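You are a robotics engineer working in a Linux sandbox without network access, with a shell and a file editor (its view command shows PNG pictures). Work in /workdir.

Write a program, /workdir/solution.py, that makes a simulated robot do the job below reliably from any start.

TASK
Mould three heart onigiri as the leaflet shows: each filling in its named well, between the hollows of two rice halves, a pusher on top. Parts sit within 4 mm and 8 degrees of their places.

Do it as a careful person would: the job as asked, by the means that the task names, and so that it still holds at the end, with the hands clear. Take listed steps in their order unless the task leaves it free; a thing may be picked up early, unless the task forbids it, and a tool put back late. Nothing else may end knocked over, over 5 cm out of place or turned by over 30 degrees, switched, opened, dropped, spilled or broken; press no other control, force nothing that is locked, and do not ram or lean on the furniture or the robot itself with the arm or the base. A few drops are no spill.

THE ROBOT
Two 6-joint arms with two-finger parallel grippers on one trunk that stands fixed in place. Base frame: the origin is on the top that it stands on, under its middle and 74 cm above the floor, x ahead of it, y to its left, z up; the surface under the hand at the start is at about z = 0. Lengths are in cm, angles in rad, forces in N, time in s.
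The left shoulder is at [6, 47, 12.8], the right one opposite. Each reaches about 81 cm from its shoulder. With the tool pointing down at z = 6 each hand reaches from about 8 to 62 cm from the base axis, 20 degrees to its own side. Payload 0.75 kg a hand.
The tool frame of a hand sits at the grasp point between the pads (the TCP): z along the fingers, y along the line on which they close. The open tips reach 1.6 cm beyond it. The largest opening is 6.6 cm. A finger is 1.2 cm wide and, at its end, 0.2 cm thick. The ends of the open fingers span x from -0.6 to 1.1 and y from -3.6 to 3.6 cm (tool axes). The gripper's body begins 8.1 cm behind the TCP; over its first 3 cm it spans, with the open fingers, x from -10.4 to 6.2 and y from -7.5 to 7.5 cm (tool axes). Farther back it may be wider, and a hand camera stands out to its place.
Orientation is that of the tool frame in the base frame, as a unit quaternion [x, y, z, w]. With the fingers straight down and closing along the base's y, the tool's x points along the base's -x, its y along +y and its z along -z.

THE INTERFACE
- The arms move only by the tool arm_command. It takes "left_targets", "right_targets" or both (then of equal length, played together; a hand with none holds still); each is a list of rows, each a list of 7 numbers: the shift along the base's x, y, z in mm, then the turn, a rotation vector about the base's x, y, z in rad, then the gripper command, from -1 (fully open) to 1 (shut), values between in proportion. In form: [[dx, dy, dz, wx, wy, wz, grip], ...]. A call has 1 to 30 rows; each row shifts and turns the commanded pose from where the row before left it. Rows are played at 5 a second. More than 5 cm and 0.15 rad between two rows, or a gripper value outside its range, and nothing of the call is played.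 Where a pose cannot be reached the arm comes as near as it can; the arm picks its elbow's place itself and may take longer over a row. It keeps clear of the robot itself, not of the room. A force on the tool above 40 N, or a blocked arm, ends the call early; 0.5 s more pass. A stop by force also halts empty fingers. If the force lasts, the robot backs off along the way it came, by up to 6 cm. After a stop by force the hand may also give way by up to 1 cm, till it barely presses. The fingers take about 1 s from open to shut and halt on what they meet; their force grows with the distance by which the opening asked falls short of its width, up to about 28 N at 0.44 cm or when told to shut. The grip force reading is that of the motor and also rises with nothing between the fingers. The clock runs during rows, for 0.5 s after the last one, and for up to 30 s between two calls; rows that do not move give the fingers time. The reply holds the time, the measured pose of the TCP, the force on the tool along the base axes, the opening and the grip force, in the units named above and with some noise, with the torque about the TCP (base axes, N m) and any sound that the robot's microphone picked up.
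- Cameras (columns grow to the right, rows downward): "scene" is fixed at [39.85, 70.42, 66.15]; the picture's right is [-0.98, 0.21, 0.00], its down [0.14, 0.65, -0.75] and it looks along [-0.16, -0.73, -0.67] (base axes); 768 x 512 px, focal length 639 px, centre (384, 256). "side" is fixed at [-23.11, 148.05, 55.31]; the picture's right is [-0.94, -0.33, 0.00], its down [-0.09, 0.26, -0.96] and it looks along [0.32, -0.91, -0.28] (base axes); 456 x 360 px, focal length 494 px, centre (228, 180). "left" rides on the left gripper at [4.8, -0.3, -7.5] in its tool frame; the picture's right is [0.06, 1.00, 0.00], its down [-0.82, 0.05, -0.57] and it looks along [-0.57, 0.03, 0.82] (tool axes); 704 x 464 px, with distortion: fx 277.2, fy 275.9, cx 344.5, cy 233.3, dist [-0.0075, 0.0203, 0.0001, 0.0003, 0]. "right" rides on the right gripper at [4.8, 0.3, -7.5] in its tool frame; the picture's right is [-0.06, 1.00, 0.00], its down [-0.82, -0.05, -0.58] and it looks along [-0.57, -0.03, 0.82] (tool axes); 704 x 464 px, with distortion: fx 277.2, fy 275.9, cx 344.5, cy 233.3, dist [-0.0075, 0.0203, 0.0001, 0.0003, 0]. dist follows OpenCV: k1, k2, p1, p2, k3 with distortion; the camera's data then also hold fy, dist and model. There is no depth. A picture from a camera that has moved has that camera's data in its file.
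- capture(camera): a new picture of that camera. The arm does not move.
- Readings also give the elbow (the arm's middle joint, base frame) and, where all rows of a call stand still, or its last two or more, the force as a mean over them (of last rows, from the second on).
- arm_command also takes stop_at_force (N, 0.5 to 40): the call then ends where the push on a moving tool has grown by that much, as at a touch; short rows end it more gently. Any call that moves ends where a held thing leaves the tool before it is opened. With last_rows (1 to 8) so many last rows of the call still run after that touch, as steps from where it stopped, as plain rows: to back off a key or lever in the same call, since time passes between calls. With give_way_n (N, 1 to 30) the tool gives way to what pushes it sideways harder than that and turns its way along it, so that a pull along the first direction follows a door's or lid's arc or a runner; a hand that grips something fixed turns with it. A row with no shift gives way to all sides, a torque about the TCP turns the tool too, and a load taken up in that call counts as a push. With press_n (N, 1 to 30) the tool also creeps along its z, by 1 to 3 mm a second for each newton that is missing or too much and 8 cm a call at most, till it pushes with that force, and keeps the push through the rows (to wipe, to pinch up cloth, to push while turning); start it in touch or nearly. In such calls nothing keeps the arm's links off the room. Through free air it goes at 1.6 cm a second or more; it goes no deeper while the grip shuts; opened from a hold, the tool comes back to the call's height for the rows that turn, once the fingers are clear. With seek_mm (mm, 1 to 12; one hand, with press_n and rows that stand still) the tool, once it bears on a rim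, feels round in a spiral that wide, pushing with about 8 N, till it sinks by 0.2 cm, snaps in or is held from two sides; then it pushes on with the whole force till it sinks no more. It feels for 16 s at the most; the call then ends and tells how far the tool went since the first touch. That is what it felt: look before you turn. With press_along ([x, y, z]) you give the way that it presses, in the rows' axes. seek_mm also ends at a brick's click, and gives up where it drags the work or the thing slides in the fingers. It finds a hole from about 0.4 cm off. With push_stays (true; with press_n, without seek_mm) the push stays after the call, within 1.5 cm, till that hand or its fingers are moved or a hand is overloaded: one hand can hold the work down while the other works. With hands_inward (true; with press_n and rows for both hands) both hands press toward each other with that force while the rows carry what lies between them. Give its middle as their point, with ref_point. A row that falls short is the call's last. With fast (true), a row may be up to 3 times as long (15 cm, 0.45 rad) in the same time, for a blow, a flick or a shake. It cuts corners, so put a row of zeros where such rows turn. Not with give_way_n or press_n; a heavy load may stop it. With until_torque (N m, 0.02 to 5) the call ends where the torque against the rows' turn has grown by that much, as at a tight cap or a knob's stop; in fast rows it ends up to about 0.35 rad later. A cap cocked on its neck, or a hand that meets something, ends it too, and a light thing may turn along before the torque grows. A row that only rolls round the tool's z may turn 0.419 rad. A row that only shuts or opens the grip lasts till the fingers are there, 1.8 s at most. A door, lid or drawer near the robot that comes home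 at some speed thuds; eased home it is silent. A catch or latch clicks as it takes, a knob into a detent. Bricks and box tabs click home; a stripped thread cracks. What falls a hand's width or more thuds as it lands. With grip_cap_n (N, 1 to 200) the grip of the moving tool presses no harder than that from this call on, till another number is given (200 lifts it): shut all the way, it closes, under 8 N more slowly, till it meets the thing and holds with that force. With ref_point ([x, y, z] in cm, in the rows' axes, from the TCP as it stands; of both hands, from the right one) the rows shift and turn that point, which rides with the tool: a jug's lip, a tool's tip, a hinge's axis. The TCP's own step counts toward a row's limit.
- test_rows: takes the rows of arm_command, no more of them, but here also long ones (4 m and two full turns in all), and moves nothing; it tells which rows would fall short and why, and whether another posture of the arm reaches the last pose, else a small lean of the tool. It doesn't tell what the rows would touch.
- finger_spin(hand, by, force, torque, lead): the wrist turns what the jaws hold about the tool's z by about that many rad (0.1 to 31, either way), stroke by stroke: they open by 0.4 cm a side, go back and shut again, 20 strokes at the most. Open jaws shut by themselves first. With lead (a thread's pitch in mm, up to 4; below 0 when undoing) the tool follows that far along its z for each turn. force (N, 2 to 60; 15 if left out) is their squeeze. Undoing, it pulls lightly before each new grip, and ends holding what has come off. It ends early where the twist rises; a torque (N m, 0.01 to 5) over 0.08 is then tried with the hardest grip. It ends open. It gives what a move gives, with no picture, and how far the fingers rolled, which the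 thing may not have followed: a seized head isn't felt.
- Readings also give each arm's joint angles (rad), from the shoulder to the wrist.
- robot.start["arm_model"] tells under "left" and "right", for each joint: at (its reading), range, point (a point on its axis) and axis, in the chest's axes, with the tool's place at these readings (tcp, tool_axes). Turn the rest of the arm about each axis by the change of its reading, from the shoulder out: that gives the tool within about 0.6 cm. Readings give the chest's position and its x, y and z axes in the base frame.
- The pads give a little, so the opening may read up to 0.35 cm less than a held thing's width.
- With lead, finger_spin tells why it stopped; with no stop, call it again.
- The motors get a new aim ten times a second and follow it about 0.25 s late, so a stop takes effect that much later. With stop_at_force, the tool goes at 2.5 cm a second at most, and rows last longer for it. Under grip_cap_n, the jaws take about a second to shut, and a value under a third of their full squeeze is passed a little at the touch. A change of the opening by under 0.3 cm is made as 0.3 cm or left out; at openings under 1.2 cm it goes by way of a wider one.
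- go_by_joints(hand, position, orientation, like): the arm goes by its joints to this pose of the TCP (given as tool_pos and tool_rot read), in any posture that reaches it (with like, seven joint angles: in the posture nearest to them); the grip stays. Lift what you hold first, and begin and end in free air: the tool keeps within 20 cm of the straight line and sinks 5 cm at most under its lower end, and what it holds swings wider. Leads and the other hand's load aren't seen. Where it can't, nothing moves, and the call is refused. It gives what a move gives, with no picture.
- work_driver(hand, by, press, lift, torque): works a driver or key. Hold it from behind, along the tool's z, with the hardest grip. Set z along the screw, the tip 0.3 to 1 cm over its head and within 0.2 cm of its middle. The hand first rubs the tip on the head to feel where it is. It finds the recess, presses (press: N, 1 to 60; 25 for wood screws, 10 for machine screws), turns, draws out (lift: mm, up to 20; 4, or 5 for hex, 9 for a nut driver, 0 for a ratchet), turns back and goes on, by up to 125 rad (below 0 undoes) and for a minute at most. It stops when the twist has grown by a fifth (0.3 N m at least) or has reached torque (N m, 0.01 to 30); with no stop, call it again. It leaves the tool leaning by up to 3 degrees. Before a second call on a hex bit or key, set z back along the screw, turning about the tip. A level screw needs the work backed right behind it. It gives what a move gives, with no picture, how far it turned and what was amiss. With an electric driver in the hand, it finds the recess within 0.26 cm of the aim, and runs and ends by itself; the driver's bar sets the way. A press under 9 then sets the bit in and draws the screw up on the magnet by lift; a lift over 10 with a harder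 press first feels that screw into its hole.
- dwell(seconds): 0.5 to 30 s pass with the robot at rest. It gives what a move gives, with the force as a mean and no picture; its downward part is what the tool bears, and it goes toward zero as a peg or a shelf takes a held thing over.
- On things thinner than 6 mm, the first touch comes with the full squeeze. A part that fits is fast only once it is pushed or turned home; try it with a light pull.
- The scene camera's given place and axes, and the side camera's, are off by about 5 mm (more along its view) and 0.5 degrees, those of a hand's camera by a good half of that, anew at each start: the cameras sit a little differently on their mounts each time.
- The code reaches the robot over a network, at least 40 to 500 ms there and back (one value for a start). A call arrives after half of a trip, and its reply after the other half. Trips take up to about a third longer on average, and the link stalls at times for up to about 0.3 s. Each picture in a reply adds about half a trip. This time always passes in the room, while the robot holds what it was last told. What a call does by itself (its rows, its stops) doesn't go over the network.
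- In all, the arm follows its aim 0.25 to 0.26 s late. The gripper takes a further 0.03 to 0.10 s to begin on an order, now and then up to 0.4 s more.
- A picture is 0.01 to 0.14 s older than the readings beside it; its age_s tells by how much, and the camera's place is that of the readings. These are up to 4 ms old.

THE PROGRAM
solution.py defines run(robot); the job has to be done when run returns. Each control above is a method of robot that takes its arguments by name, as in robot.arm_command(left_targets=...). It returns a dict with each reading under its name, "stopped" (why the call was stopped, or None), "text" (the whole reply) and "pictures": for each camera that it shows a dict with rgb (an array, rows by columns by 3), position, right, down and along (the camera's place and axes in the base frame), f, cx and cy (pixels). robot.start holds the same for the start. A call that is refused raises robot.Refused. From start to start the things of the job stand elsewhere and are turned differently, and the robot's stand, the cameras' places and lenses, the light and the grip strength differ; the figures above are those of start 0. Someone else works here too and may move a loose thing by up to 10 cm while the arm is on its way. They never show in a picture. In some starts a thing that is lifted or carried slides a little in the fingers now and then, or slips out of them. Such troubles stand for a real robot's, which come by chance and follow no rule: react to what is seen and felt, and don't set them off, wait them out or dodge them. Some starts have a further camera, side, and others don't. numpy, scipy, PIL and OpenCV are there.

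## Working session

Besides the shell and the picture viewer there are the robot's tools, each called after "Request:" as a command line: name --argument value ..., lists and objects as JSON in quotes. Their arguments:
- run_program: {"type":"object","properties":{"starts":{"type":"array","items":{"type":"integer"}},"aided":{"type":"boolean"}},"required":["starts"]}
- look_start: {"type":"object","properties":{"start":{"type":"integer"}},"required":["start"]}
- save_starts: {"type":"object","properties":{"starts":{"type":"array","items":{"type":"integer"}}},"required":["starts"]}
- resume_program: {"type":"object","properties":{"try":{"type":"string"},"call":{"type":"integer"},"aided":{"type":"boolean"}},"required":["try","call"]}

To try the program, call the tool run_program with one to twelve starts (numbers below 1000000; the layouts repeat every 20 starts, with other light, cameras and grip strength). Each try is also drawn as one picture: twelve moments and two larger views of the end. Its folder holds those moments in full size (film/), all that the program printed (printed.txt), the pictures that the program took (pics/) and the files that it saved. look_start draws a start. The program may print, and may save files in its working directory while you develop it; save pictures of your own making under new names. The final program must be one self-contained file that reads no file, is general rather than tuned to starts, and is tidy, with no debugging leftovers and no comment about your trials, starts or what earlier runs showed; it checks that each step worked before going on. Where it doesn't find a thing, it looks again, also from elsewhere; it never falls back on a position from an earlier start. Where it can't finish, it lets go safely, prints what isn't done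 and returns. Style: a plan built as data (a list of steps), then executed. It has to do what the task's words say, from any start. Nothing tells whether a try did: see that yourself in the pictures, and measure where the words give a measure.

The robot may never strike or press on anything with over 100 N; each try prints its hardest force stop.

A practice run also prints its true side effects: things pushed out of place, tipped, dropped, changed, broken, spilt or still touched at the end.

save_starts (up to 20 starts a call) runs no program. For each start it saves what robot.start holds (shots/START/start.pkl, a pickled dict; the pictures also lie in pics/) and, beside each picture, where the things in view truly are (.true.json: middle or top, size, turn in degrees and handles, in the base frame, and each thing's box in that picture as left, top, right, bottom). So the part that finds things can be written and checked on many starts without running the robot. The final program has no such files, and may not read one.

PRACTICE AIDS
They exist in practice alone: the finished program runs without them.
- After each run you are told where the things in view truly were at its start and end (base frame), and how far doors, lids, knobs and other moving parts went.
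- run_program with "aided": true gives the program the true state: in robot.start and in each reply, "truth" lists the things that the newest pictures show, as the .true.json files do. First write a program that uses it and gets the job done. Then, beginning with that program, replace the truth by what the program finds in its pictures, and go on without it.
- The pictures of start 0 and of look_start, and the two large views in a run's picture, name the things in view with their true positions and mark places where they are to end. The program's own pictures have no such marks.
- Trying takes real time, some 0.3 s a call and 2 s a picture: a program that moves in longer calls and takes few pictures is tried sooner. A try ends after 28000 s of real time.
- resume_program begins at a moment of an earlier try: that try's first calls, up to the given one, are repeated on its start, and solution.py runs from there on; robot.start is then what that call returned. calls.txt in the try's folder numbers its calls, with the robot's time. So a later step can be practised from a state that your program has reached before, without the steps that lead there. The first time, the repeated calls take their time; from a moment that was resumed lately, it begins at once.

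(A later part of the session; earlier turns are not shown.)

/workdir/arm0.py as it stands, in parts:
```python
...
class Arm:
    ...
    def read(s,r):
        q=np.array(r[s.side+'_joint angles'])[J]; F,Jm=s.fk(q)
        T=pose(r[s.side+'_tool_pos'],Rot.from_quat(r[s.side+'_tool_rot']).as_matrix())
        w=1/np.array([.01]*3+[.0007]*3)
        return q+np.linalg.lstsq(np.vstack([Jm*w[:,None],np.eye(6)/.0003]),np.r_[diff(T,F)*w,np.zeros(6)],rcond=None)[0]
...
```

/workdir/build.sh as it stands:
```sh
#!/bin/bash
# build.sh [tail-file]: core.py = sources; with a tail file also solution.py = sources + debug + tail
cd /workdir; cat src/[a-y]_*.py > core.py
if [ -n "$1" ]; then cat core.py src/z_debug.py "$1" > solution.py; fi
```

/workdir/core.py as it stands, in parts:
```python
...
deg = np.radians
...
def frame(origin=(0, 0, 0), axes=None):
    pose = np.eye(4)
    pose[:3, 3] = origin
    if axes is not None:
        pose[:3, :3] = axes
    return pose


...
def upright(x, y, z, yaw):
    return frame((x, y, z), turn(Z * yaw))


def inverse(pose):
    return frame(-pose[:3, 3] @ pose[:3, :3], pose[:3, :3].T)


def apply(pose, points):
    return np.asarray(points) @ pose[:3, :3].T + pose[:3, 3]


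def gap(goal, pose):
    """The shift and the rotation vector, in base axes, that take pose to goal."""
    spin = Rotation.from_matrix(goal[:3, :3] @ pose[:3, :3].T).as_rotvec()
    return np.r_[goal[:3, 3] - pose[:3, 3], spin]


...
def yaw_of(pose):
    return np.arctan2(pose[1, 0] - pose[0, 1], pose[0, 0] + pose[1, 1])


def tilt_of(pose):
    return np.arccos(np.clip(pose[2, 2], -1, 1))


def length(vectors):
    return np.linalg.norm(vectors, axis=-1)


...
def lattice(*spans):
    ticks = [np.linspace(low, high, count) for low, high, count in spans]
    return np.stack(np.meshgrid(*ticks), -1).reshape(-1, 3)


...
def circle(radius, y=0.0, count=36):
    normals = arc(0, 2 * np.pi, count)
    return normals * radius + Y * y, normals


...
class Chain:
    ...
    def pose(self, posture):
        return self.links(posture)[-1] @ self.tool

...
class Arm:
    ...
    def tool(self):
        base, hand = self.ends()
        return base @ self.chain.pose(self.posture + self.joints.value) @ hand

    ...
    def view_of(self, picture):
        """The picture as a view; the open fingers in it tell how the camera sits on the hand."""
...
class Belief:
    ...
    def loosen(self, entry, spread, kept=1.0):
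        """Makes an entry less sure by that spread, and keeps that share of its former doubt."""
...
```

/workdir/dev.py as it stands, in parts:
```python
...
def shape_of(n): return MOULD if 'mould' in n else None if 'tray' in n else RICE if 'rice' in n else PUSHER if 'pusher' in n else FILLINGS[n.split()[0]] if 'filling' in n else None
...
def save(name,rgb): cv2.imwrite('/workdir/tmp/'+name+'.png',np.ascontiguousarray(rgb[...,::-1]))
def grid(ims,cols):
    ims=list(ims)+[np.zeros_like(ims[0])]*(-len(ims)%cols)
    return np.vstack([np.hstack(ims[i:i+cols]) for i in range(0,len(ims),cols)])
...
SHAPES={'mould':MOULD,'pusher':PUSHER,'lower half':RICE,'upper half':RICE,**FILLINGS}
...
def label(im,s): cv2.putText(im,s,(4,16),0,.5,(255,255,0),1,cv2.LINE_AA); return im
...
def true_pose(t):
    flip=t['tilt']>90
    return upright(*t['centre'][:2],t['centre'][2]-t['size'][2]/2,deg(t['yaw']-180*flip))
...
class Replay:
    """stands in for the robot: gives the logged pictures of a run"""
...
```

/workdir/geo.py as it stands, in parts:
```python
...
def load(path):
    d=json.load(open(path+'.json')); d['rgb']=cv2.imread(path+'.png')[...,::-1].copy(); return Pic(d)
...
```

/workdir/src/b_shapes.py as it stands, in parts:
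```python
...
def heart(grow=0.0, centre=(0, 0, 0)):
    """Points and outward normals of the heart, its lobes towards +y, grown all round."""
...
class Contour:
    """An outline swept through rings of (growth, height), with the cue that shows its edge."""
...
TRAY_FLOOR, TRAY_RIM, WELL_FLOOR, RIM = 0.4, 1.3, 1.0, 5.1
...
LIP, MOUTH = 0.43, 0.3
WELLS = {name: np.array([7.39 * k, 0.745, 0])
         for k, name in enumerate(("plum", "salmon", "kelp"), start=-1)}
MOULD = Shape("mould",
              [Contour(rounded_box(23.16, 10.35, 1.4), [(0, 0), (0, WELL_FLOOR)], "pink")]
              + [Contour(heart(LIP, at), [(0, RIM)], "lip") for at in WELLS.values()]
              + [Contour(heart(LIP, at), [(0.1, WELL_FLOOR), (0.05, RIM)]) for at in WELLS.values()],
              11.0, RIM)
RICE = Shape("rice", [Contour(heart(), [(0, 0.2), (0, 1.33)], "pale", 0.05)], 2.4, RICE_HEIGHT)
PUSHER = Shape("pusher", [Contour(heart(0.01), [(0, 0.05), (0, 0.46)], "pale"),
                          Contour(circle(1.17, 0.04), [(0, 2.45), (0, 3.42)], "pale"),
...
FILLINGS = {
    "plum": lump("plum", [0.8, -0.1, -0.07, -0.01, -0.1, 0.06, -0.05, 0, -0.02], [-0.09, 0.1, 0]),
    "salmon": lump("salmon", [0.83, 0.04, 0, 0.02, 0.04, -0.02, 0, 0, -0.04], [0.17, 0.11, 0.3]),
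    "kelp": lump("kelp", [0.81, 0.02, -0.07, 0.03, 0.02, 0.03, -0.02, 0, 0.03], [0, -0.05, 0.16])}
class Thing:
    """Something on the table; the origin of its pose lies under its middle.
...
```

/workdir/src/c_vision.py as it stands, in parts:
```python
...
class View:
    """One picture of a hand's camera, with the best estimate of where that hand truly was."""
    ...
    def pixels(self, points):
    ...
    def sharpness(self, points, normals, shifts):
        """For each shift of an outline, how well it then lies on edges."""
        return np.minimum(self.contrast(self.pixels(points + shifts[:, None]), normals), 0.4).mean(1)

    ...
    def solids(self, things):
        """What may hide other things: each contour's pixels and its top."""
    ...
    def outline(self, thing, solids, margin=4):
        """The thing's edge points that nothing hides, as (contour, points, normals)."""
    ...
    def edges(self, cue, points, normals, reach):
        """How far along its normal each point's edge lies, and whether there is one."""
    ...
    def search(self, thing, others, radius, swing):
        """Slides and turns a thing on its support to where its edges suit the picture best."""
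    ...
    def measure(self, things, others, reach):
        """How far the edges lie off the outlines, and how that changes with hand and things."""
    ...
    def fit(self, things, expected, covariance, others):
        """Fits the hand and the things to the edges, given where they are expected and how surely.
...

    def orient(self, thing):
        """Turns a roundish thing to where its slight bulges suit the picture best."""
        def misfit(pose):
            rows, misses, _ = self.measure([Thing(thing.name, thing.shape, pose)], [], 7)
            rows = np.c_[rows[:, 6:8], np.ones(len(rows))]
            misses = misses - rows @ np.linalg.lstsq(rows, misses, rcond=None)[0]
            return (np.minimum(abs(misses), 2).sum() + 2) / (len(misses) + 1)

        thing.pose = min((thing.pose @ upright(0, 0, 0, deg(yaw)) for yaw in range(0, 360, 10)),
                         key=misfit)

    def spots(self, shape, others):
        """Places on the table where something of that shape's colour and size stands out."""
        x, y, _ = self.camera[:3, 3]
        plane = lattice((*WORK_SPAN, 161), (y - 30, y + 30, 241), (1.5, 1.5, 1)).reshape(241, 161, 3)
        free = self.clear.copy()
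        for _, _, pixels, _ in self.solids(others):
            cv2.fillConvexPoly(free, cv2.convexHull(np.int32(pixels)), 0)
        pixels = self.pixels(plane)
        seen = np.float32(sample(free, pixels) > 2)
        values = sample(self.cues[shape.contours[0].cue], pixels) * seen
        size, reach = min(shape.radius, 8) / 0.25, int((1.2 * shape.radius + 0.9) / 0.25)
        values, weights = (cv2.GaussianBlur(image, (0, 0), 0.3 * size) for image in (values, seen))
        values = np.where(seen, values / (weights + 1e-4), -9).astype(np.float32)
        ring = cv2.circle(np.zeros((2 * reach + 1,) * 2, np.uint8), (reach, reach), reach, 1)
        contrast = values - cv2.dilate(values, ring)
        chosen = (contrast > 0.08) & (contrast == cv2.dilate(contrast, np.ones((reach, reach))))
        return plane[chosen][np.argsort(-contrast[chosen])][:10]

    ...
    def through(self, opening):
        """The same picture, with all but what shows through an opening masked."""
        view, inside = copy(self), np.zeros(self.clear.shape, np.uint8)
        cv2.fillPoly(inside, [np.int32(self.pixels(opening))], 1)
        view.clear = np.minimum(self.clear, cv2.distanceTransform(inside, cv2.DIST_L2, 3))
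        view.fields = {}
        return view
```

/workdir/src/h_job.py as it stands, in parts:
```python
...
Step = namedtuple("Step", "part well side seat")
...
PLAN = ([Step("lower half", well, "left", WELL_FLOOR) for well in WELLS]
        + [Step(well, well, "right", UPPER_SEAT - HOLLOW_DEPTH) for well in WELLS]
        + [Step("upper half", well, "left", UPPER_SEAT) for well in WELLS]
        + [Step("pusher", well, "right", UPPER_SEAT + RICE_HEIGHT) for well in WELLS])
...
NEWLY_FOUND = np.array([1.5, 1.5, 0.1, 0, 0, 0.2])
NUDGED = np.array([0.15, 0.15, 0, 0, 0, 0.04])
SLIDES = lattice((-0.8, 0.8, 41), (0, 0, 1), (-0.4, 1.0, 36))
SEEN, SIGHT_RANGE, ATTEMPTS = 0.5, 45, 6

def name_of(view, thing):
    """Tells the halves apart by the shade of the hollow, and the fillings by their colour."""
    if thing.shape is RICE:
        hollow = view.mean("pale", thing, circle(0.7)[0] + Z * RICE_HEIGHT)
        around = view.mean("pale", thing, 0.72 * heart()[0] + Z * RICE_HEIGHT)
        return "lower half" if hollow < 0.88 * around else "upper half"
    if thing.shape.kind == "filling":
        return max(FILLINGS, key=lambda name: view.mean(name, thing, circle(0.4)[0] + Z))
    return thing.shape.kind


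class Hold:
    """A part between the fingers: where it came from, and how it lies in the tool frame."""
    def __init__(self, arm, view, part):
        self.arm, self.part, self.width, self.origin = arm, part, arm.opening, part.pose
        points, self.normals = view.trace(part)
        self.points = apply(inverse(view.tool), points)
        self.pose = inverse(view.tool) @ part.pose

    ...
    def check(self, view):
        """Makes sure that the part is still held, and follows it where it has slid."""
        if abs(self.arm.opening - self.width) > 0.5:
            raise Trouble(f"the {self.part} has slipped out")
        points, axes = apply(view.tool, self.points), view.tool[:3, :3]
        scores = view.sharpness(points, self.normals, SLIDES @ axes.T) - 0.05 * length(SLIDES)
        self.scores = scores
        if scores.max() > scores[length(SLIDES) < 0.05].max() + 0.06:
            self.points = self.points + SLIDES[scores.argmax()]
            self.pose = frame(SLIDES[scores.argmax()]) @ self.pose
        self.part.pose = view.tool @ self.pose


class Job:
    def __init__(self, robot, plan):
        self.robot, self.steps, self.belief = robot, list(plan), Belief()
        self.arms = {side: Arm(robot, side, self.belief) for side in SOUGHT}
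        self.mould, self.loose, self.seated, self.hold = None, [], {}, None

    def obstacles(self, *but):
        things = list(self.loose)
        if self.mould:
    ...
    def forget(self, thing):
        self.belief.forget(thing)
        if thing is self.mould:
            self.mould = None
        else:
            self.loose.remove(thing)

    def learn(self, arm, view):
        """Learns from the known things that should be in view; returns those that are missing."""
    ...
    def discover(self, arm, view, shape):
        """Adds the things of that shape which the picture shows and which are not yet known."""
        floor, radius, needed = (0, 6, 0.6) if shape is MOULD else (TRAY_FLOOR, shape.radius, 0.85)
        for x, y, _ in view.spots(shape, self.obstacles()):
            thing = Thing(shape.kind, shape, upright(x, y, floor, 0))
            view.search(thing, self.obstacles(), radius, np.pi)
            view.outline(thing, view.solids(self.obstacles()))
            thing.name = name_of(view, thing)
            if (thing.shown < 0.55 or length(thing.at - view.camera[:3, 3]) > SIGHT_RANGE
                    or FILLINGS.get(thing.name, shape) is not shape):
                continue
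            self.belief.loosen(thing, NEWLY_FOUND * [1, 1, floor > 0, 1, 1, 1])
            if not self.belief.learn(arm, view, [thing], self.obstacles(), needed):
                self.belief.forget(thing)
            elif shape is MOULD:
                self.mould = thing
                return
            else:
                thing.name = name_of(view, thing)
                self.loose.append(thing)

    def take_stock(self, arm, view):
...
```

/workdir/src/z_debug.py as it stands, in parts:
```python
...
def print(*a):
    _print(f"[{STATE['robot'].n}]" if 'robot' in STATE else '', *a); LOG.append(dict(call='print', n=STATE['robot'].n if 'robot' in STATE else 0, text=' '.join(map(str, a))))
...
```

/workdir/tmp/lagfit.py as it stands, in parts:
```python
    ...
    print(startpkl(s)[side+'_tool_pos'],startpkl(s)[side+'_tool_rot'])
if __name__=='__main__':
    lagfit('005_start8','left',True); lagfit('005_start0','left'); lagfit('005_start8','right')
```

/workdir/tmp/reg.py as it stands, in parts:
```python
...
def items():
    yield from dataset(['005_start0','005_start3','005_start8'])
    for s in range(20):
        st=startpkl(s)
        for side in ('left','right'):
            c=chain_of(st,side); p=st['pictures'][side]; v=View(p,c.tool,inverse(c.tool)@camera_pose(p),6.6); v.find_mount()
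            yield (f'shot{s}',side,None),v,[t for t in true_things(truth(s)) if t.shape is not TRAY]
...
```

View /workdir/tmp/v.png

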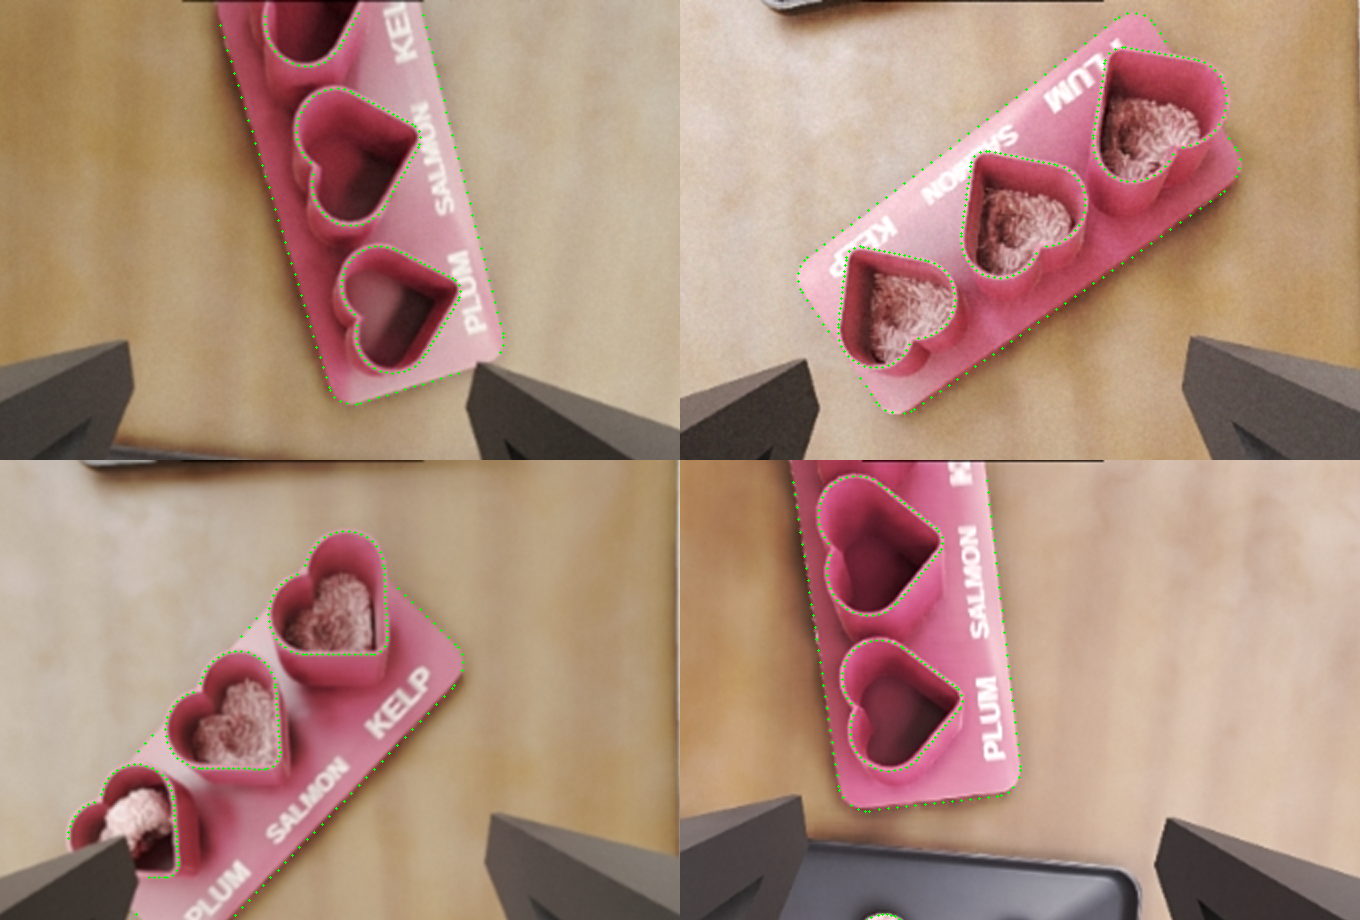

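```bash
cd /workdir; python3 - <<'E'
h=open('src/h_job.py').read()
h=h.replace("0.88 * around","0.91 * around").replace("SEEN, SIGHT_RANGE, ATTEMPTS = 0.5, 45, 6","SEEN, SIGHT_RANGE, ATTEMPTS = 0.45, 45, 6")
h=h.replace("floor, radius, needed = (0, 6, 0.6) if shape is MOULD else (TRAY_FLOOR, shape.radius, 0.85)","floor, radius, needed = (0, 6, 0.5) if shape is MOULD else (TRAY_FLOOR, shape.radius, 0.88)").replace("thing.shown < 0.55","thing.shown < needed")
h=h.replace("SLIDES =","SEATING = np.array([0.2, 0.2, 0.3, 0.08, 0.08, 0.05])\nSLIDES =")
h+='''
    def well(self, step, height, spin=0.0):
        """A pose over the step's well; for a filling, over the hollow as it was seen to lie."""
        x, y, _ = WELLS[step.well]
        if step.part in FILLINGS:
            x, y, _ = self.seated["lower half", step.well].at
        return self.mould.pose @ upright(x, y, height, spin)

    def inspect(self, view, step, part):
        """The part as it is seen to lie in the step's well, in the mould's frame."""
        view = view.through(apply(self.mould.pose, heart(MOUTH, WELLS[step.well] + Z * RIM)[0]))
        probe = Thing(part.name, SHADED_RICE if part.shape is RICE else part.shape, part.pose)
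        if step.part in FILLINGS:
            view.search(probe, [], 2, 0)
        view.fit([probe], [probe.pose], np.diag(np.r_[np.zeros(6), SEATING]) ** 2, [])
        probe.pose = inverse(self.mould.pose) @ probe.pose
        return probe
'''
open('src/h_job.py','w').write(h)
b=open('src/b_shapes.py').read()
b=b.replace('PUSHER = ','SHADED_RICE = RICE._replace(contours=[Contour(heart(), [(0, 0.2), (0, 1.33)], "bland", 0.07)])\nPUSHER = ')
open('src/b_shapes.py','w').write(b)
c=open('src/c_vision.py').read()
i=c.index('    def orient'); j=c.index('    def spots')
c=c[:i]+'''    def best_spin(self, thing):
        """By how much to turn a roundish thing so that its slight bulges suit the picture."""
        def misfit(spin):
            turned = Thing(thing.name, thing.shape, thing.pose @ upright(0, 0, 0, spin))
            rows, misses, _ = self.measure([turned], [], 7)
            rows = np.c_[rows[:, 6:8], np.ones(len(rows))]
            misses = misses - rows @ np.linalg.lstsq(rows, misses, rcond=None)[0]
            return (np.minimum(abs(misses), 2).sum() + 2) / (len(misses) + 1)

        return min(deg(np.arange(-180, 180, 10)), key=misfit)

'''+c[j:]
open('src/c_vision.py','w').write(c)
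E
./build.sh; cat > tmp/replay.py <<'E'
from dev import *
import sys
def tr(e): return [t for t in e['r']['truth'] if 'foot_top_z' in t and shape_of(t['name'])]
for name in sys.argv[1:]:
    R=Replay(name); J=Job(R,PLAN); print(name); keep=[]
    for arm in J.arms.values(): arm.view_of(R.start['pictures'][arm.side])
    chooses=[e for e in R.L if e['call']=='choose']
    for i,e in enumerate(R.caps):
        arm=J.arms[e['side']]; v=R.view(arm,e); H=[d for d in e['things'] if d['held']]
        if 'station' in e['where']: J.hold=None; J.take_stock(arm,v); continue
        ch=[c for c in chooses if c['n']<e['n']][-1]; step=Step(*ch['step'])
        if 'sight_part' in e['where']:
            J.hold=None; part=min(J.loose,key=lambda t:length(t.at-ch['grasp']['part'][:3,3]))
            if length(part.at-ch['grasp']['part'][:3,3])>3:
                d=min(e['things'],key=lambda d:length(d['pose'][:3,3]-ch['grasp']['part'][:3,3])); part=Thing(d['name'],SHAPES[d['name']],d['pose'].copy()); J.loose.append(part); J.belief.loosen(part,NEWLY_FOUND)
            squeezed=i+1<len(R.caps) and any(d['held'] for d in R.caps[i+1]['things'])
            if squeezed: J.belief.loosen(part,NUDGED)
            miss=J.learn(arm,v)
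            if miss: print('   miss',i,[(t.name,round(t.support,2),round(t.shown,2),t is part) for t in miss])
            if part.shape.kind=='filling' and not squeezed and v.tool[2,3]<6: part.pose=part.pose@upright(0,0,0,v.best_spin(part)); J.belief.loosen(part,np.r_[.1,.1,0,0,0,.1])
            if squeezed: J.hold=Hold(arm,v,part); J.forget(part); print('%3d %-10s pts%d'%(i,part.name,len(J.hold.points)),end=' '); cnt=0
            continue
        if H and J.hold:
            p0=J.hold.pose.copy()
            try: J.hold.check(v)
            except Trouble as t: print(t); J.hold=None; continue
            sc=J.hold.scores; keep.append((part.name,sc[length(SLIDES)<.05].max(),sc.max()))
            if abs(p0-J.hold.pose).max()>0: print('SLID',(J.hold.pose-p0)[:3,3],'%.2f>%.2f'%keep[-1][1:],end=' ')
            if 'sight_mould' not in e['where']: continue
            miss=J.learn(arm,v); T=tr(e); TM=[t for t in T if 'mould' in t['name']]; c=apply(arm.tool@J.hold.pose,Z*part.shape.height/2)
            cand=[t for t in T if shape_of(t['name']) is part.shape]; cnt+=1
            if TM and cand and (cnt==1 or J.mould in miss or i+1==len(R.caps) or not any(d['held'] for d in R.caps[i+1]['things'])):
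                t=min(cand,key=lambda t:length(np.array(t['centre'])-c)); d=apply(inverse(true_pose(TM[0])),t['centre'])-apply(inverse(J.mould.pose),c)
                print('(%+.2f %+.2f %+.2f m%.2f/%.2f%s)'%(*d,J.mould.support,J.mould.shown,' MISS' if J.mould in miss else ''),end=' ')
            continue
        J.hold=None
        if 'sight_mould' in e['where'] and not H:
            miss=J.learn(arm,v); part.pose=J.mould.pose@upright(*WELLS[step.well][:2],step.seat,yaw_of(inverse(J.mould.pose)@part.pose)*(step.part in FILLINGS))
            p=J.inspect(v,step,part); J.seated[step.part,step.well]=p; T=tr(e); TM=[t for t in T if 'mould' in t['name']]
            est=apply(p.pose,Z*p.shape.height/2)-WELLS[step.well]
            loc=[(apply(inverse(true_pose(TM[0])),t['centre'])-WELLS[step.well],t['tilt']) for t in T if shape_of(t['name']) is part.shape]; loc=[l for l in loc if length(l[0][:2])<3]
            print('| est',est,'t%.0f s%.2f/%.2f'%(np.degrees(tilt_of(p.pose)),p.support,p.shown),'true',*(max(loc,key=lambda l:l[0][2]) if loc else ''))
    print()
E
(python3 tmp/replay.py 006_start{0,1,2} > tmp/o1 2>&1 & python3 tmp/replay.py 006_start{4,8,16} > tmp/o2 2>&1; wait); cat tmp/o1 tmp/o2 | cut -c1-260
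```

```text
006_start0
  8 lower half pts50 (-0.06 -0.03 -0.03 m0.88/0.36) (+0.01 +0.01 -0.07 m0.74/0.41) | est [ 0.09 -0.3   1.58] t3 s0.89/1.00 true [ 0.1  -0.01  1.75] 0
 20 lower half pts50 (-0.08 +0.02 -0.01 m0.84/0.50) (-0.10 +0.04 -0.11 m0.76/0.44) | est [-0.1   0.02  1.59] t2 s0.88/0.74 true [-0.14  0.05  1.75] 0
 32 lower half pts49 (-0.06 -0.03 -0.13 m0.83/0.22) (-0.02 -0.01 -0.10 m0.75/0.43) | est [-0.03 -0.06  1.21] t1 s0.92/1.00 true [-0.09  0.    1.75] 0
 49 plum       pts29 (-0.05 +0.02 +0.03 m0.75/0.57) (-0.06 +0.03 -0.04 m0.75/0.46) | est [ 0.25 -0.22  2.4 ] t2 s0.94/1.00 true [ 0.26 -0.17  2.55] 41
 63 salmon     pts24 (-0.10 +0.01 -0.12 m0.79/0.54) (-0.00 +0.01 -0.19 m0.67/0.42) | est [-0.34 -0.14  2.74] t1 s0.92/1.00 true [-0.39 -0.07  2.55] 42
 75 kelp       pts27 (-0.04 +0.07 -0.06 m0.84/0.68) (-0.02 +0.03 -0.01 m0.82/0.45) | est [-0.23 -0.12  2.29] t4 s0.73/1.00 true [-0.16 -0.18  2.55] 38
 88 upper half pts50 (-0.11 +0.06 -0.03 m0.81/0.28) (-0.01 -0.02 -0.04 m0.81/0.40) | est [ 0.33 -0.3   3.97] t4 s0.73/0.74 true [ 0.03 -0.2   4.85] 146
102 upper half pts51 (-0.03 -0.01 -0.03 m0.88/0.49) (-0.01 +0.08 -0.07 m0.80/0.45) | est [-0.11  0.07  3.18] t1 s0.98/1.00 true [-0.04  0.02  3.35] 180
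115 upper half pts51 (+0.02 +0.03 +0.03 m0.89/0.22) (-0.06 +0.03 +0.05 m0.74/0.41) | est [ 0.05 -0.09  3.03] t2 s0.97/1.00 true [ 0.   -0.03  3.35] 179
129 pusher     pts33 (-0.03 -0.02 -0.19 m0.73/0.56) (-0.03 +0.03 -0.19 m0.65/0.57) | est [0.11 0.02 6.1 ] t1 s1.00/0.91 true [0.01 0.03 5.95] 0
142 pusher     pts45 (-0.05 -0.08 -0.20 m0.86/0.49) (-0.04 -0.03 -0.22 m0.78/0.45) | est [-0.04 -0.02  6.14] t2 s1.00/0.87 true [-0.04  0.02  5.95] 0
156 pusher     pts37 SLID [0.04 0.   0.28] 0.24>0.32 (-0.04 +0.03 -0.26 m0.74/0.43) SLID [-0.24  0.    0.28] 0.25>0.34 (+0.17 -0.07 +0.09 m0.78/0.54) | est [ 0.11 -0.02  6.04] t1 s1.00/0.75 true [ 0.09 -0.06  5.95] 0

006_start1
  8 lower half pts48 (-0.02 +0.03 -0.05 m0.94/0.37) (+0.03 +0.08 -0.05 m0.75/0.47) | est [ 0.33 -0.1   2.14] t2 s0.80/1.00 true [0.   0.06 1.75] 0
 23 lower half pts51 (+0.07 +0.04 -0.01 m0.86/0.50) (+0.03 +0.05 -0.01 m0.70/0.57) | est [ 0.3  -0.21  1.94] t2 s0.88/1.00 true [ 0.18 -0.04  1.75] 0
 39 lower half pts52 (-0.01 +0.04 -0.06 m0.84/0.35) (-0.01 +0.03 -0.00 m0.67/0.43) | est [ 0.33 -0.18  2.11] t2 s0.92/1.00 true [-0.08  0.12  1.75] 0
 55 plum       pts26 (-0.01 +0.03 -0.10 m0.93/0.44) (+0.02 +0.07 -0.15 m0.86/0.37) | est [0.03 0.11 2.55] t1 s1.00/1.00 true [0.05 0.14 2.45] 0
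 67 salmon     pts27 (+0.11 -0.05 -0.09 m0.78/0.49) (+0.14 -0.02 -0.14 m0.72/0.41) | est [0.01 0.03 3.01] t5 s1.00/1.00 true [0.14 0.1  2.45] 0
 79 kelp       pts26 (+0.15 -0.10 -0.08 m0.88/0.67) (+0.12 -0.08 -0.12 m0.70/0.40) 
006_start2
  6 lower half pts52 (-0.11 +0.04 -0.03 m0.87/0.37) (-0.10 +0.01 -0.00 m0.78/0.41) | est [ 0.14 -0.2   1.66] t5 s0.91/0.98 true [-0.   -0.05  1.75] 0
 19 lower half pts51 (-0.09 -0.04 -0.07 m1.00/0.45) (-0.08 +0.07 -0.00 m0.90/0.50) | est [-0.12 -0.09  1.58] t2 s0.95/1.00 true [-0.17 -0.    1.75] 0
 32 lower half pts51 (-0.01 +0.06 +0.03 m0.90/0.58) (+0.06 +0.02 -0.04 m0.83/0.56) | est [ 0.05 -0.15  1.65] t3 s0.89/1.00 true [ 0.03 -0.12  1.75] 0
 51 plum       pts28 (-0.00 -0.08 +0.05 m0.80/0.54) (+0.01 -0.00 +0.01 m0.77/0.46) | est [ 0.07 -0.1   2.56] t2 s0.92/1.00 true [ 0.1  -0.07  2.45] 0
 64 salmon     pts23 (-0.01 -0.02 +0.01 m0.88/0.53) (+0.11 +0.05 -0.03 m0.76/0.43) | est [0.15 0.04 2.99] t5 s1.00/1.00 true [0.14 0.04 2.45] 5
 76 kelp       pts27 (+0.06 -0.08 -0.10 m0.94/0.71) (+0.11 +0.02 +0.02 m0.91/0.44) | est [0.2  0.02 2.36] t2 s1.00/1.00 true [ 0.24 -0.06  2.45] 0
 88 upper half pts51 (+0.01 +0.04 -0.03 m0.85/0.27) (-0.00 -0.02 -0.08 m0.80/0.43) | est [ 0.16 -0.11  3.05] t1 s0.94/1.00 true [0.11 0.03 3.35] 180
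102 upper half pts52 (+0.19 +0.03 -0.03 m0.90/0.52) (+0.08 -0.02 -0.07 m0.93/0.53) | est [ 0.01 -0.07  3.13] t2 s0.94/1.00 true [ 0.12 -0.06  3.35] 180
116 upper half pts49 (+0.12 -0.02 -0.06 m0.87/0.58) (+0.17 -0.02 -0.10 m0.85/0.58) | est [0.2  0.02 3.1 ] t1 s0.97/1.00 true [ 0.24 -0.06  3.35] 180
128 pusher     pts34 (+0.05 -0.04 -0.20 m0.77/0.52) SLID [ 0.32  0.   -0.36] 0.18>0.24 (+0.28 +0.02 -0.67 m0.73/0.52) | est [-0.02 -0.07  6.1 ] t2 s1.00/1.00 true [-0.   -0.05  5.95] 0
141 pusher     pts38 (+0.03 +0.03 -0.08 m0.88/0.47) (+0.04 -0.03 -0.06 m0.91/0.46) | est [-0.02 -0.01  6.03] t1 s1.00/0.90 true [ 0.02 -0.04  5.95] 0
153 pusher     pts38 (+0.04 -0.00 -0.01 m0.71/0.51) (+0.02 -0.01 -0.05 m0.76/0.59) | est [0.02 0.1  5.97] t1 s1.00/1.00 true [0.07 0.07 5.95] 0

006_start4
   miss 4 [('lower half', np.float64(0.09), np.float64(1.0), True)]
 11 lower half pts53 (+0.02 +0.06 -0.01 m0.74/0.27) (+0.12 +0.13 +0.61 m0.68/0.34) | est [-0.11 -0.12  1.48] t1 s0.74/1.00 true [0.41 0.71 2.75] 90
 26 lower half pts51 (+0.05 -0.01 +0.04 m0.73/0.41) (+0.01 -0.05 -0.02 m0.72/0.41) | est [-0.   -0.02  1.81] t0 s0.83/0.71 true [ 0.12 -0.03  1.75] 0
 39 lower half pts55 (-0.03 -0.02 +0.00 m0.83/0.24) (-0.06 +0.05 -0.08 m0.52/0.28) | est [0.12 0.13 1.23] t3 s0.92/1.00 true [-0.06  0.08  1.75] 0
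 55 plum       pts26 (+0.01 +0.24 -0.17 m0.69/0.69) SLID [ 0.2  0.  -0.4] 0.29>0.36  68 plum       pts27 (-0.02 +0.18 -0.12 m0.68/0.71) SLID [-0.04  0.   -0.24] 0.22>0.32 (+0.01 +0.07 +0.26 m0.76/0.52) 
006_start8
   miss 4 [('lower half', np.float64(0.17), np.float64(1.0), True)]
 16 lower half pts48 (-0.12 +0.04 -0.14 m0.65/0.59) (-0.12 +0.02 -0.18 m0.59/0.53) | est [0.01 0.1  1.61] t3 s0.86/1.00 true [-0.07  0.07  1.75] 0
 28 lower half pts49 (+0.05 +0.01 +0.03 m0.69/0.49) (+0.01 -0.01 +0.04 m0.58/0.60) | est [0.14 0.07 1.63] t1 s0.79/1.00 true [0.06 0.08 1.75] 0
   miss 39 [('mould', np.float64(0.43), np.float64(0.2), False)]
 44 lower half pts53 (+0.03 -0.08 +0.00 m0.96/0.33) (-0.01 -0.06 -0.02 m0.58/0.43) | est [0.08 0.04 1.78] t2 s0.74/1.00 true [-0.02  0.05  1.75] 0
 58 plum       pts27 (+0.05 +0.03 -0.02 m0.71/0.71) (+0.02 +0.01 -0.05 m0.87/0.45) | est [0.18 0.1  2.39] t3 s1.00/1.00 true [0.15 0.01 2.45] 0
 71 salmon     pts23 (+0.09 -0.05 -0.12 m0.92/0.53) (+0.04 +0.03 -0.19 m0.84/0.43) | est [0.21 0.12 2.87] t4 s1.00/1.00 true [0.26 0.11 2.45] 0
 83 kelp       pts26 (+0.17 -0.07 -0.08 m0.74/0.52) (+0.13 -0.03 -0.12 m0.58/0.41) | est [0.18 0.16 2.39] t1 s0.96/1.00 true [0.08 0.06 2.45] 0
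 97 upper half pts50 (-0.09 +0.03 -0.05 m0.71/0.58) (-0.07 +0.06 -0.03 m0.51/0.55) | est [-0.11  0.07  3.04] t2 s1.00/1.00 true [ 0.04 -0.14  3.35] 180
110 upper half pts51 117 upper half pts50 (-0.00 +0.05 -0.05 m0.68/0.53) (+0.03 +0.07 -0.10 m0.59/0.58) | est [0.08 0.13 3.08] t2 s1.00/1.00 true [0.02 0.18 3.35] 180
131 upper half pts51 (+0.02 +0.02 -0.06 m0.95/0.31) (+0.04 +0.05 -0.02 m0.64/0.42) | est [ 0.06 -0.03  3.12] t1 s0.98/1.00 true [-0.01  0.08  3.35] 180
143 pusher     pts36 (+0.02 -0.03 -0.05 m0.65/0.87) (-0.03 -0.03 -0.27 m0.75/0.62) | est [0.14 0.23 6.05] t2 s1.00/0.96 true [0.1  0.08 5.95] 0
   miss 154 [('mould', np.float64(0.32), np.float64(0.84), False)]
157 pusher     pts40 (-0.02 -0.08 -0.00 m0.83/0.38) (+0.02 -0.06 -0.06 m0.68/0.42) | est [-0.01  0.02  5.99] t0 s1.00/0.97 true [ 0.06 -0.02  5.95] 0
   miss 165 [('mould', np.float64(0.37), np.float64(0.58), False)]
168 pusher     pts39 (+0.02 +0.07 -0.17 m0.55/0.52) (+0.00 +0.06 +0.12 m0.60/0.63) | est [-0.06  0.1   6.11] t0 s1.00/1.00 true [-0.03  0.18  5.95] 0

006_start16
  8 lower half pts52 (-0.07 +0.02 -0.07 m0.87/0.41) (+0.05 +0.08 +0.06 m0.76/0.46) | est [-0.04 -0.12  2.03] t4 s0.89/1.00 true [0.01 0.11 1.75] 0
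 21 lower half pts49 (-0.05 +0.05 -0.05 m0.94/0.63) (-0.08 +0.07 +0.03 m0.85/0.67) | est [ 0.13 -0.02  1.43] t3 s0.94/1.00 true [0.07 0.06 1.75] 0
 36 lower half pts50 (-0.01 +0.07 -0.03 m0.86/0.54) (-0.06 +0.02 +0.00 m0.73/0.53) | est [-0.14 -0.13  1.77] t5 s0.96/0.82 true [-0.18 -0.03  1.75] 0
 52 plum       pts29 (-0.13 +0.06 +0.03 m0.73/0.55) (-0.09 +0.04 +0.03 m0.72/0.52) | est [ 0.12 -0.04  2.42] t2 s0.94/1.00 true [0.01 0.11 2.45] 0
 65 salmon     pts24 (-0.01 -0.03 -0.09 m0.85/0.52) (-0.00 +0.08 -0.08 m0.69/0.42) | est [ 0.12 -0.04  3.01] t4 s1.00/1.00 true [ 0.05 -0.04  2.45] 0
 78 kelp       pts27 (-0.03 -0.01 -0.14 m0.93/0.68)  88 kelp       pts25 (+0.04 +0.03 +0.01 m0.92/0.76)  99 kelp       pts28 (-0.11 -0.05 +0.06 m0.94/0.73) 114 kelp       pts27 (-0.07 -0.00 +0.21 m0.93/0.69) (-0.08 -0.00 +0.24 m0.86/0.46) | est [-0.16 -0.34  2
128 upper half pts52 (-0.07 +0.02 -0.01 m0.88/0.38) (+0.02 +0.00 -0.04 m0.79/0.35) | est [-0.05  0.11  2.94] t4 s0.95/1.00 true [ 0.08 -0.01  3.35] 180
139 upper half pts48 (+0.00 +0.04 -0.05 m0.91/0.63) (-0.04 +0.01 +0.03 m0.82/0.66) | est [0.07 0.1  3.12] t1 s0.94/1.00 true [0.09 0.16 3.35] 180
153 upper half pts49 (-0.02 +0.03 -0.07 m0.82/0.52) (-0.12 +0.03 -0.02 m0.82/0.45) | est [ 0.18 -0.06  3.07] t1 s0.97/1.00 true [ 0.01 -0.07  3.35] 180
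167 pusher     pts33 (-0.02 +0.07 -0.07 m0.60/0.52) (-0.02 +0.07 -0.12 m0.67/0.57) | est [0.04 0.07 6.12] t1 s1.00/0.98 true [0.01 0.11 5.95] 0
180 pusher     pts43 (-0.08 +0.01 -0.08 m0.87/0.63) (+0.01 +0.02 -0.01 m0.84/0.66) | est [ 0.01 -0.11  6.17] t1 s1.00/0.87 true [-0.05 -0.02  5.95] 0
194 pusher     pts38 (-0.08 -0.03 -0.05 m0.80/0.47) (-0.08 -0.04 -0.05 m0.76/0.52) | est [-0.06 -0.06  6.04] t1 s1.00/0.93 true [-0.11 -0.15  5.95] 0
```

```bash
cd /workdir; python3 - <<'E'
s=open('tmp/replay.py').read()
s=s.replace("            miss=J.learn(arm,v); T=tr(e);","            miss=J.learn(arm,v); dump(); T=tr(e);").replace("            miss=J.learn(arm,v); part.pose","            miss=J.learn(arm,v); dump(); part.pose")
s=s.replace("for name in sys","def dump(): DUMP.append(dict(name=name,i=i,tool=v.tool,mount=v.mount,opening=v.opening,mould=J.mould.pose,sup=J.mould.support,step=tuple(step),file=e['file'],pic=e['pic'],truth=tr(e),held=None if not J.hold else (part.name,arm.tool@J.hold.pose),seated={k:(t.name,t.pose) for k,t in J.seated.items()}))\nDUMP=[]\nfor name in sys")
s+="    pickle.dump(DUMP,open(f'tmp/dump_{name}.pkl','wb')); DUMP=[]\n"
open('tmp/replay.py','w').write(s)
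h=open('src/h_job.py').read()
i=h.index('        points, axes = apply(view.tool'); j=h.index('class Job')
h=h[:i]+'''        slides = SLIDES @ view.tool[:3, :3].T
        scores = view.sharpness(apply(view.tool, self.points), self.normals, slides)
        best = np.argmax(scores - 0.25 * length(slides) - 0.2 * slides[:, 2])
        self.score, self.pose = scores[best], frame(SLIDES[best]) @ self.gripped
        self.part.pose = view.tool @ self.pose


'''+h[j:]
h=h.replace("        self.pose = inverse(view.tool) @ part.pose","        self.pose = self.gripped = inverse(view.tool) @ part.pose")
h=h.replace("SLIDES = lattice((-0.8, 0.8, 41), (0, 0, 1), (-0.4, 1.0, 36))","SLIDES = lattice((-0.9, 0.9, 61), (0, 0, 1), (-0.3, 0.9, 41))")
open('src/h_job.py','w').write(h)
s=open('tmp/replay.py').read()
i=s.index("            sc=J.hold.scores"); j=s.index("            if 'sight_mould' not in")
s=s[:i]+"            keep.append('%.2f'%J.hold.score+('' if length(gap(J.hold.pose,J.hold.gripped)[:3])<.07 else str((J.hold.pose-J.hold.gripped)[[0,2],3])))\n"+s[j:]
s=s.replace("cnt=0","cnt=0; keep+=['\\n',name[9:],str(i),part.name[:3]]").replace("    print()\n","    open('tmp/keep_'+name,'w').write(' '.join(keep)+'\\n')\n")
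open('tmp/replay.py','w').write(s)
E
./build.sh; (python3 tmp/replay.py 006_start{0,1,2} > tmp/o1 2>&1 & python3 tmp/replay.py 006_start{4,8,16} > tmp/o2 2>&1; wait); cat tmp/keep_006* | awk '/\[/ || / 0\.[012]/' | cut -c1-200
cat > tmp/ms.py <<'E'
from dev import *
def vw(d):
    p=dict(d['pic']); p['rgb']=cv2.imread(d['file'])[...,::-1].copy(); return View(p,d['tool'],d['mount'],d['opening']),p
D=[d for s in (0,1,2,4,8,16) for d in pickle.load(open(f'tmp/dump_006_start{s}.pkl','rb'))]
if __name__=='__main__':
  ims=[]; used=set()
  for d in sorted(D,key=lambda d:d['sup']):
    if (d['name'],d['step'][0]) in used: continue
    used.add((d['name'],d['step'][0])); v,p=vw(d); M=Thing('mould',MOULD,d['mould']); oth=[Thing(n,SHAPES[n],d['mould']@q) for n,q in d['seated'].values()]+([Thing('h',SHAPES[d['held'][0]],d['held'][1])] if d['held'] else [])
    im=p['rgb'].copy()
    for c,P,N in v.outline(M,v.solids(oth)):
        m,f=v.edges(c.cue,P,N,2.5)
        for u,mm,ff in zip(v.pixels(P),m,f): cv2.circle(im,tuple(np.int32(u.round())),1,(0,255,0) if ff and abs(mm)<1.8 else (255,255,0) if ff else (0,0,255),-1)
    ims.append(label(im[:400],f"{d['name']} {d['i']} {d['sup']:.2f}"))
    if len(ims)==4: break
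  save('v',grid(ims,2))
E
python3 tmp/ms.py
```

```text
 0 8 low 0.40 0.23 0.25 0.28 0.28[-0.03  0.12] 0.38 
 0 49 plu 0.40 0.35 0.30[0.   0.09] 0.32 0.32 0.33 0.35 
 0 63 sal 0.38[-0.06  0.09] 0.37[-0.09  0.15] 0.39 0.39 0.40 0.39 
 0 88 upp 0.40 0.24 0.29 0.28 0.27 0.27 0.27[-0.06  0.09] 0.27[-0.03  0.09] 
 0 129 pus 0.39 0.23 0.35 0.39 0.40 0.40 0.39 
 0 142 pus 0.31 0.15 0.13 0.19 0.14 0.32 0.34[-0.03  0.12] 
 0 156 pus 0.36 0.34[0.03 0.3 ] 0.33[0.   0.33] 0.40[0.03 0.36] 0.40[-0.09  0.36] 0.36[-0.21  0.57]
 1 39 low 0.40 0.30 0.29 0.36 0.31 0.40 0.40 
 1 55 plu 0.40 0.31 0.36 0.34 0.34[-0.03  0.09] 0.35 
 16 52 plu 0.40 0.35 0.36 0.32 0.33 0.34[0.   0.09] 0.32 
 16 88 kel 0.39 0.39[0.   0.09] 0.38[-0.06  0.18] 0.40 0.37 
 16 114 kel 0.40 0.38 0.40 0.40 0.39[0.   0.09] 0.40 0.39 
 16 194 pus 0.37 0.38 0.34 0.40 0.39 0.34[-0.18  0.06] 0.39
 2 6 low 0.40 0.26 0.29 0.31 0.31 0.31 0.34 
 2 51 plu 0.40 0.36 0.33 0.36[0.   0.15] 0.36[0.   0.15] 0.36[0.   0.15] 0.36 
 2 88 upp 0.39 0.29 0.32 0.31 0.31 0.31 0.32 0.32 
 2 102 upp 0.35 0.34[0.06 0.09] 0.32[0.06 0.06] 0.33[0.06 0.09] 0.39[0.   0.18] 0.39[0.03 0.09] 
 2 116 upp 0.39 0.37 0.36 0.38[0.03 0.09] 0.39 0.39[0.06 0.06] 
 2 128 pus 0.39 0.33 0.39 0.25[-0.15  0.24] 0.28[0.   0.09] 0.27[0.03 0.09] 0.24[-0.24  0.36] 
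 4 11 low 0.40 0.33 0.34 0.35 0.35 0.35 0.23 0.19 
 4 55 plu 0.40 0.38[-0.06  0.06] 0.40 0.40 0.37 0.29 0.39 
 4 68 plu 0.40 0.37 0.39 0.39 0.35 0.31[-0.18  0.06]
 8 16 low 0.33 0.30[0.06 0.06] 0.30 0.32[0.06 0.06] 0.38[0.06 0.12] 0.38[0.06 0.15] 
 8 28 low 0.37 0.29 0.32 0.35 0.34 0.33 0.37 0.39 
 8 44 low 0.40 0.23 0.26 0.28 0.40 
 8 71 sal 0.39 0.40 0.37 0.37[-0.06  0.06] 0.36 0.39 
 8 97 upp 0.33 0.32 0.32[0.06 0.06] 0.37 0.35 0.34[0.03 0.12] 0.40 
 8 131 upp 0.40 0.28 0.27 0.28 0.40 
 8 143 pus 0.40 0.29 0.37[-0.03  0.27] 0.38[-0.06  0.33] 0.38[-0.03  0.3 ] 0.38[-0.03  0.3 ] 0.38[-0.06  0.33] 0.38[-0.06  0.3 ] 
 8 168 pus 0.33 0.27[0.06 0.06] 0.29 0.30 0.33 0.34[-0.12  0.09]
```

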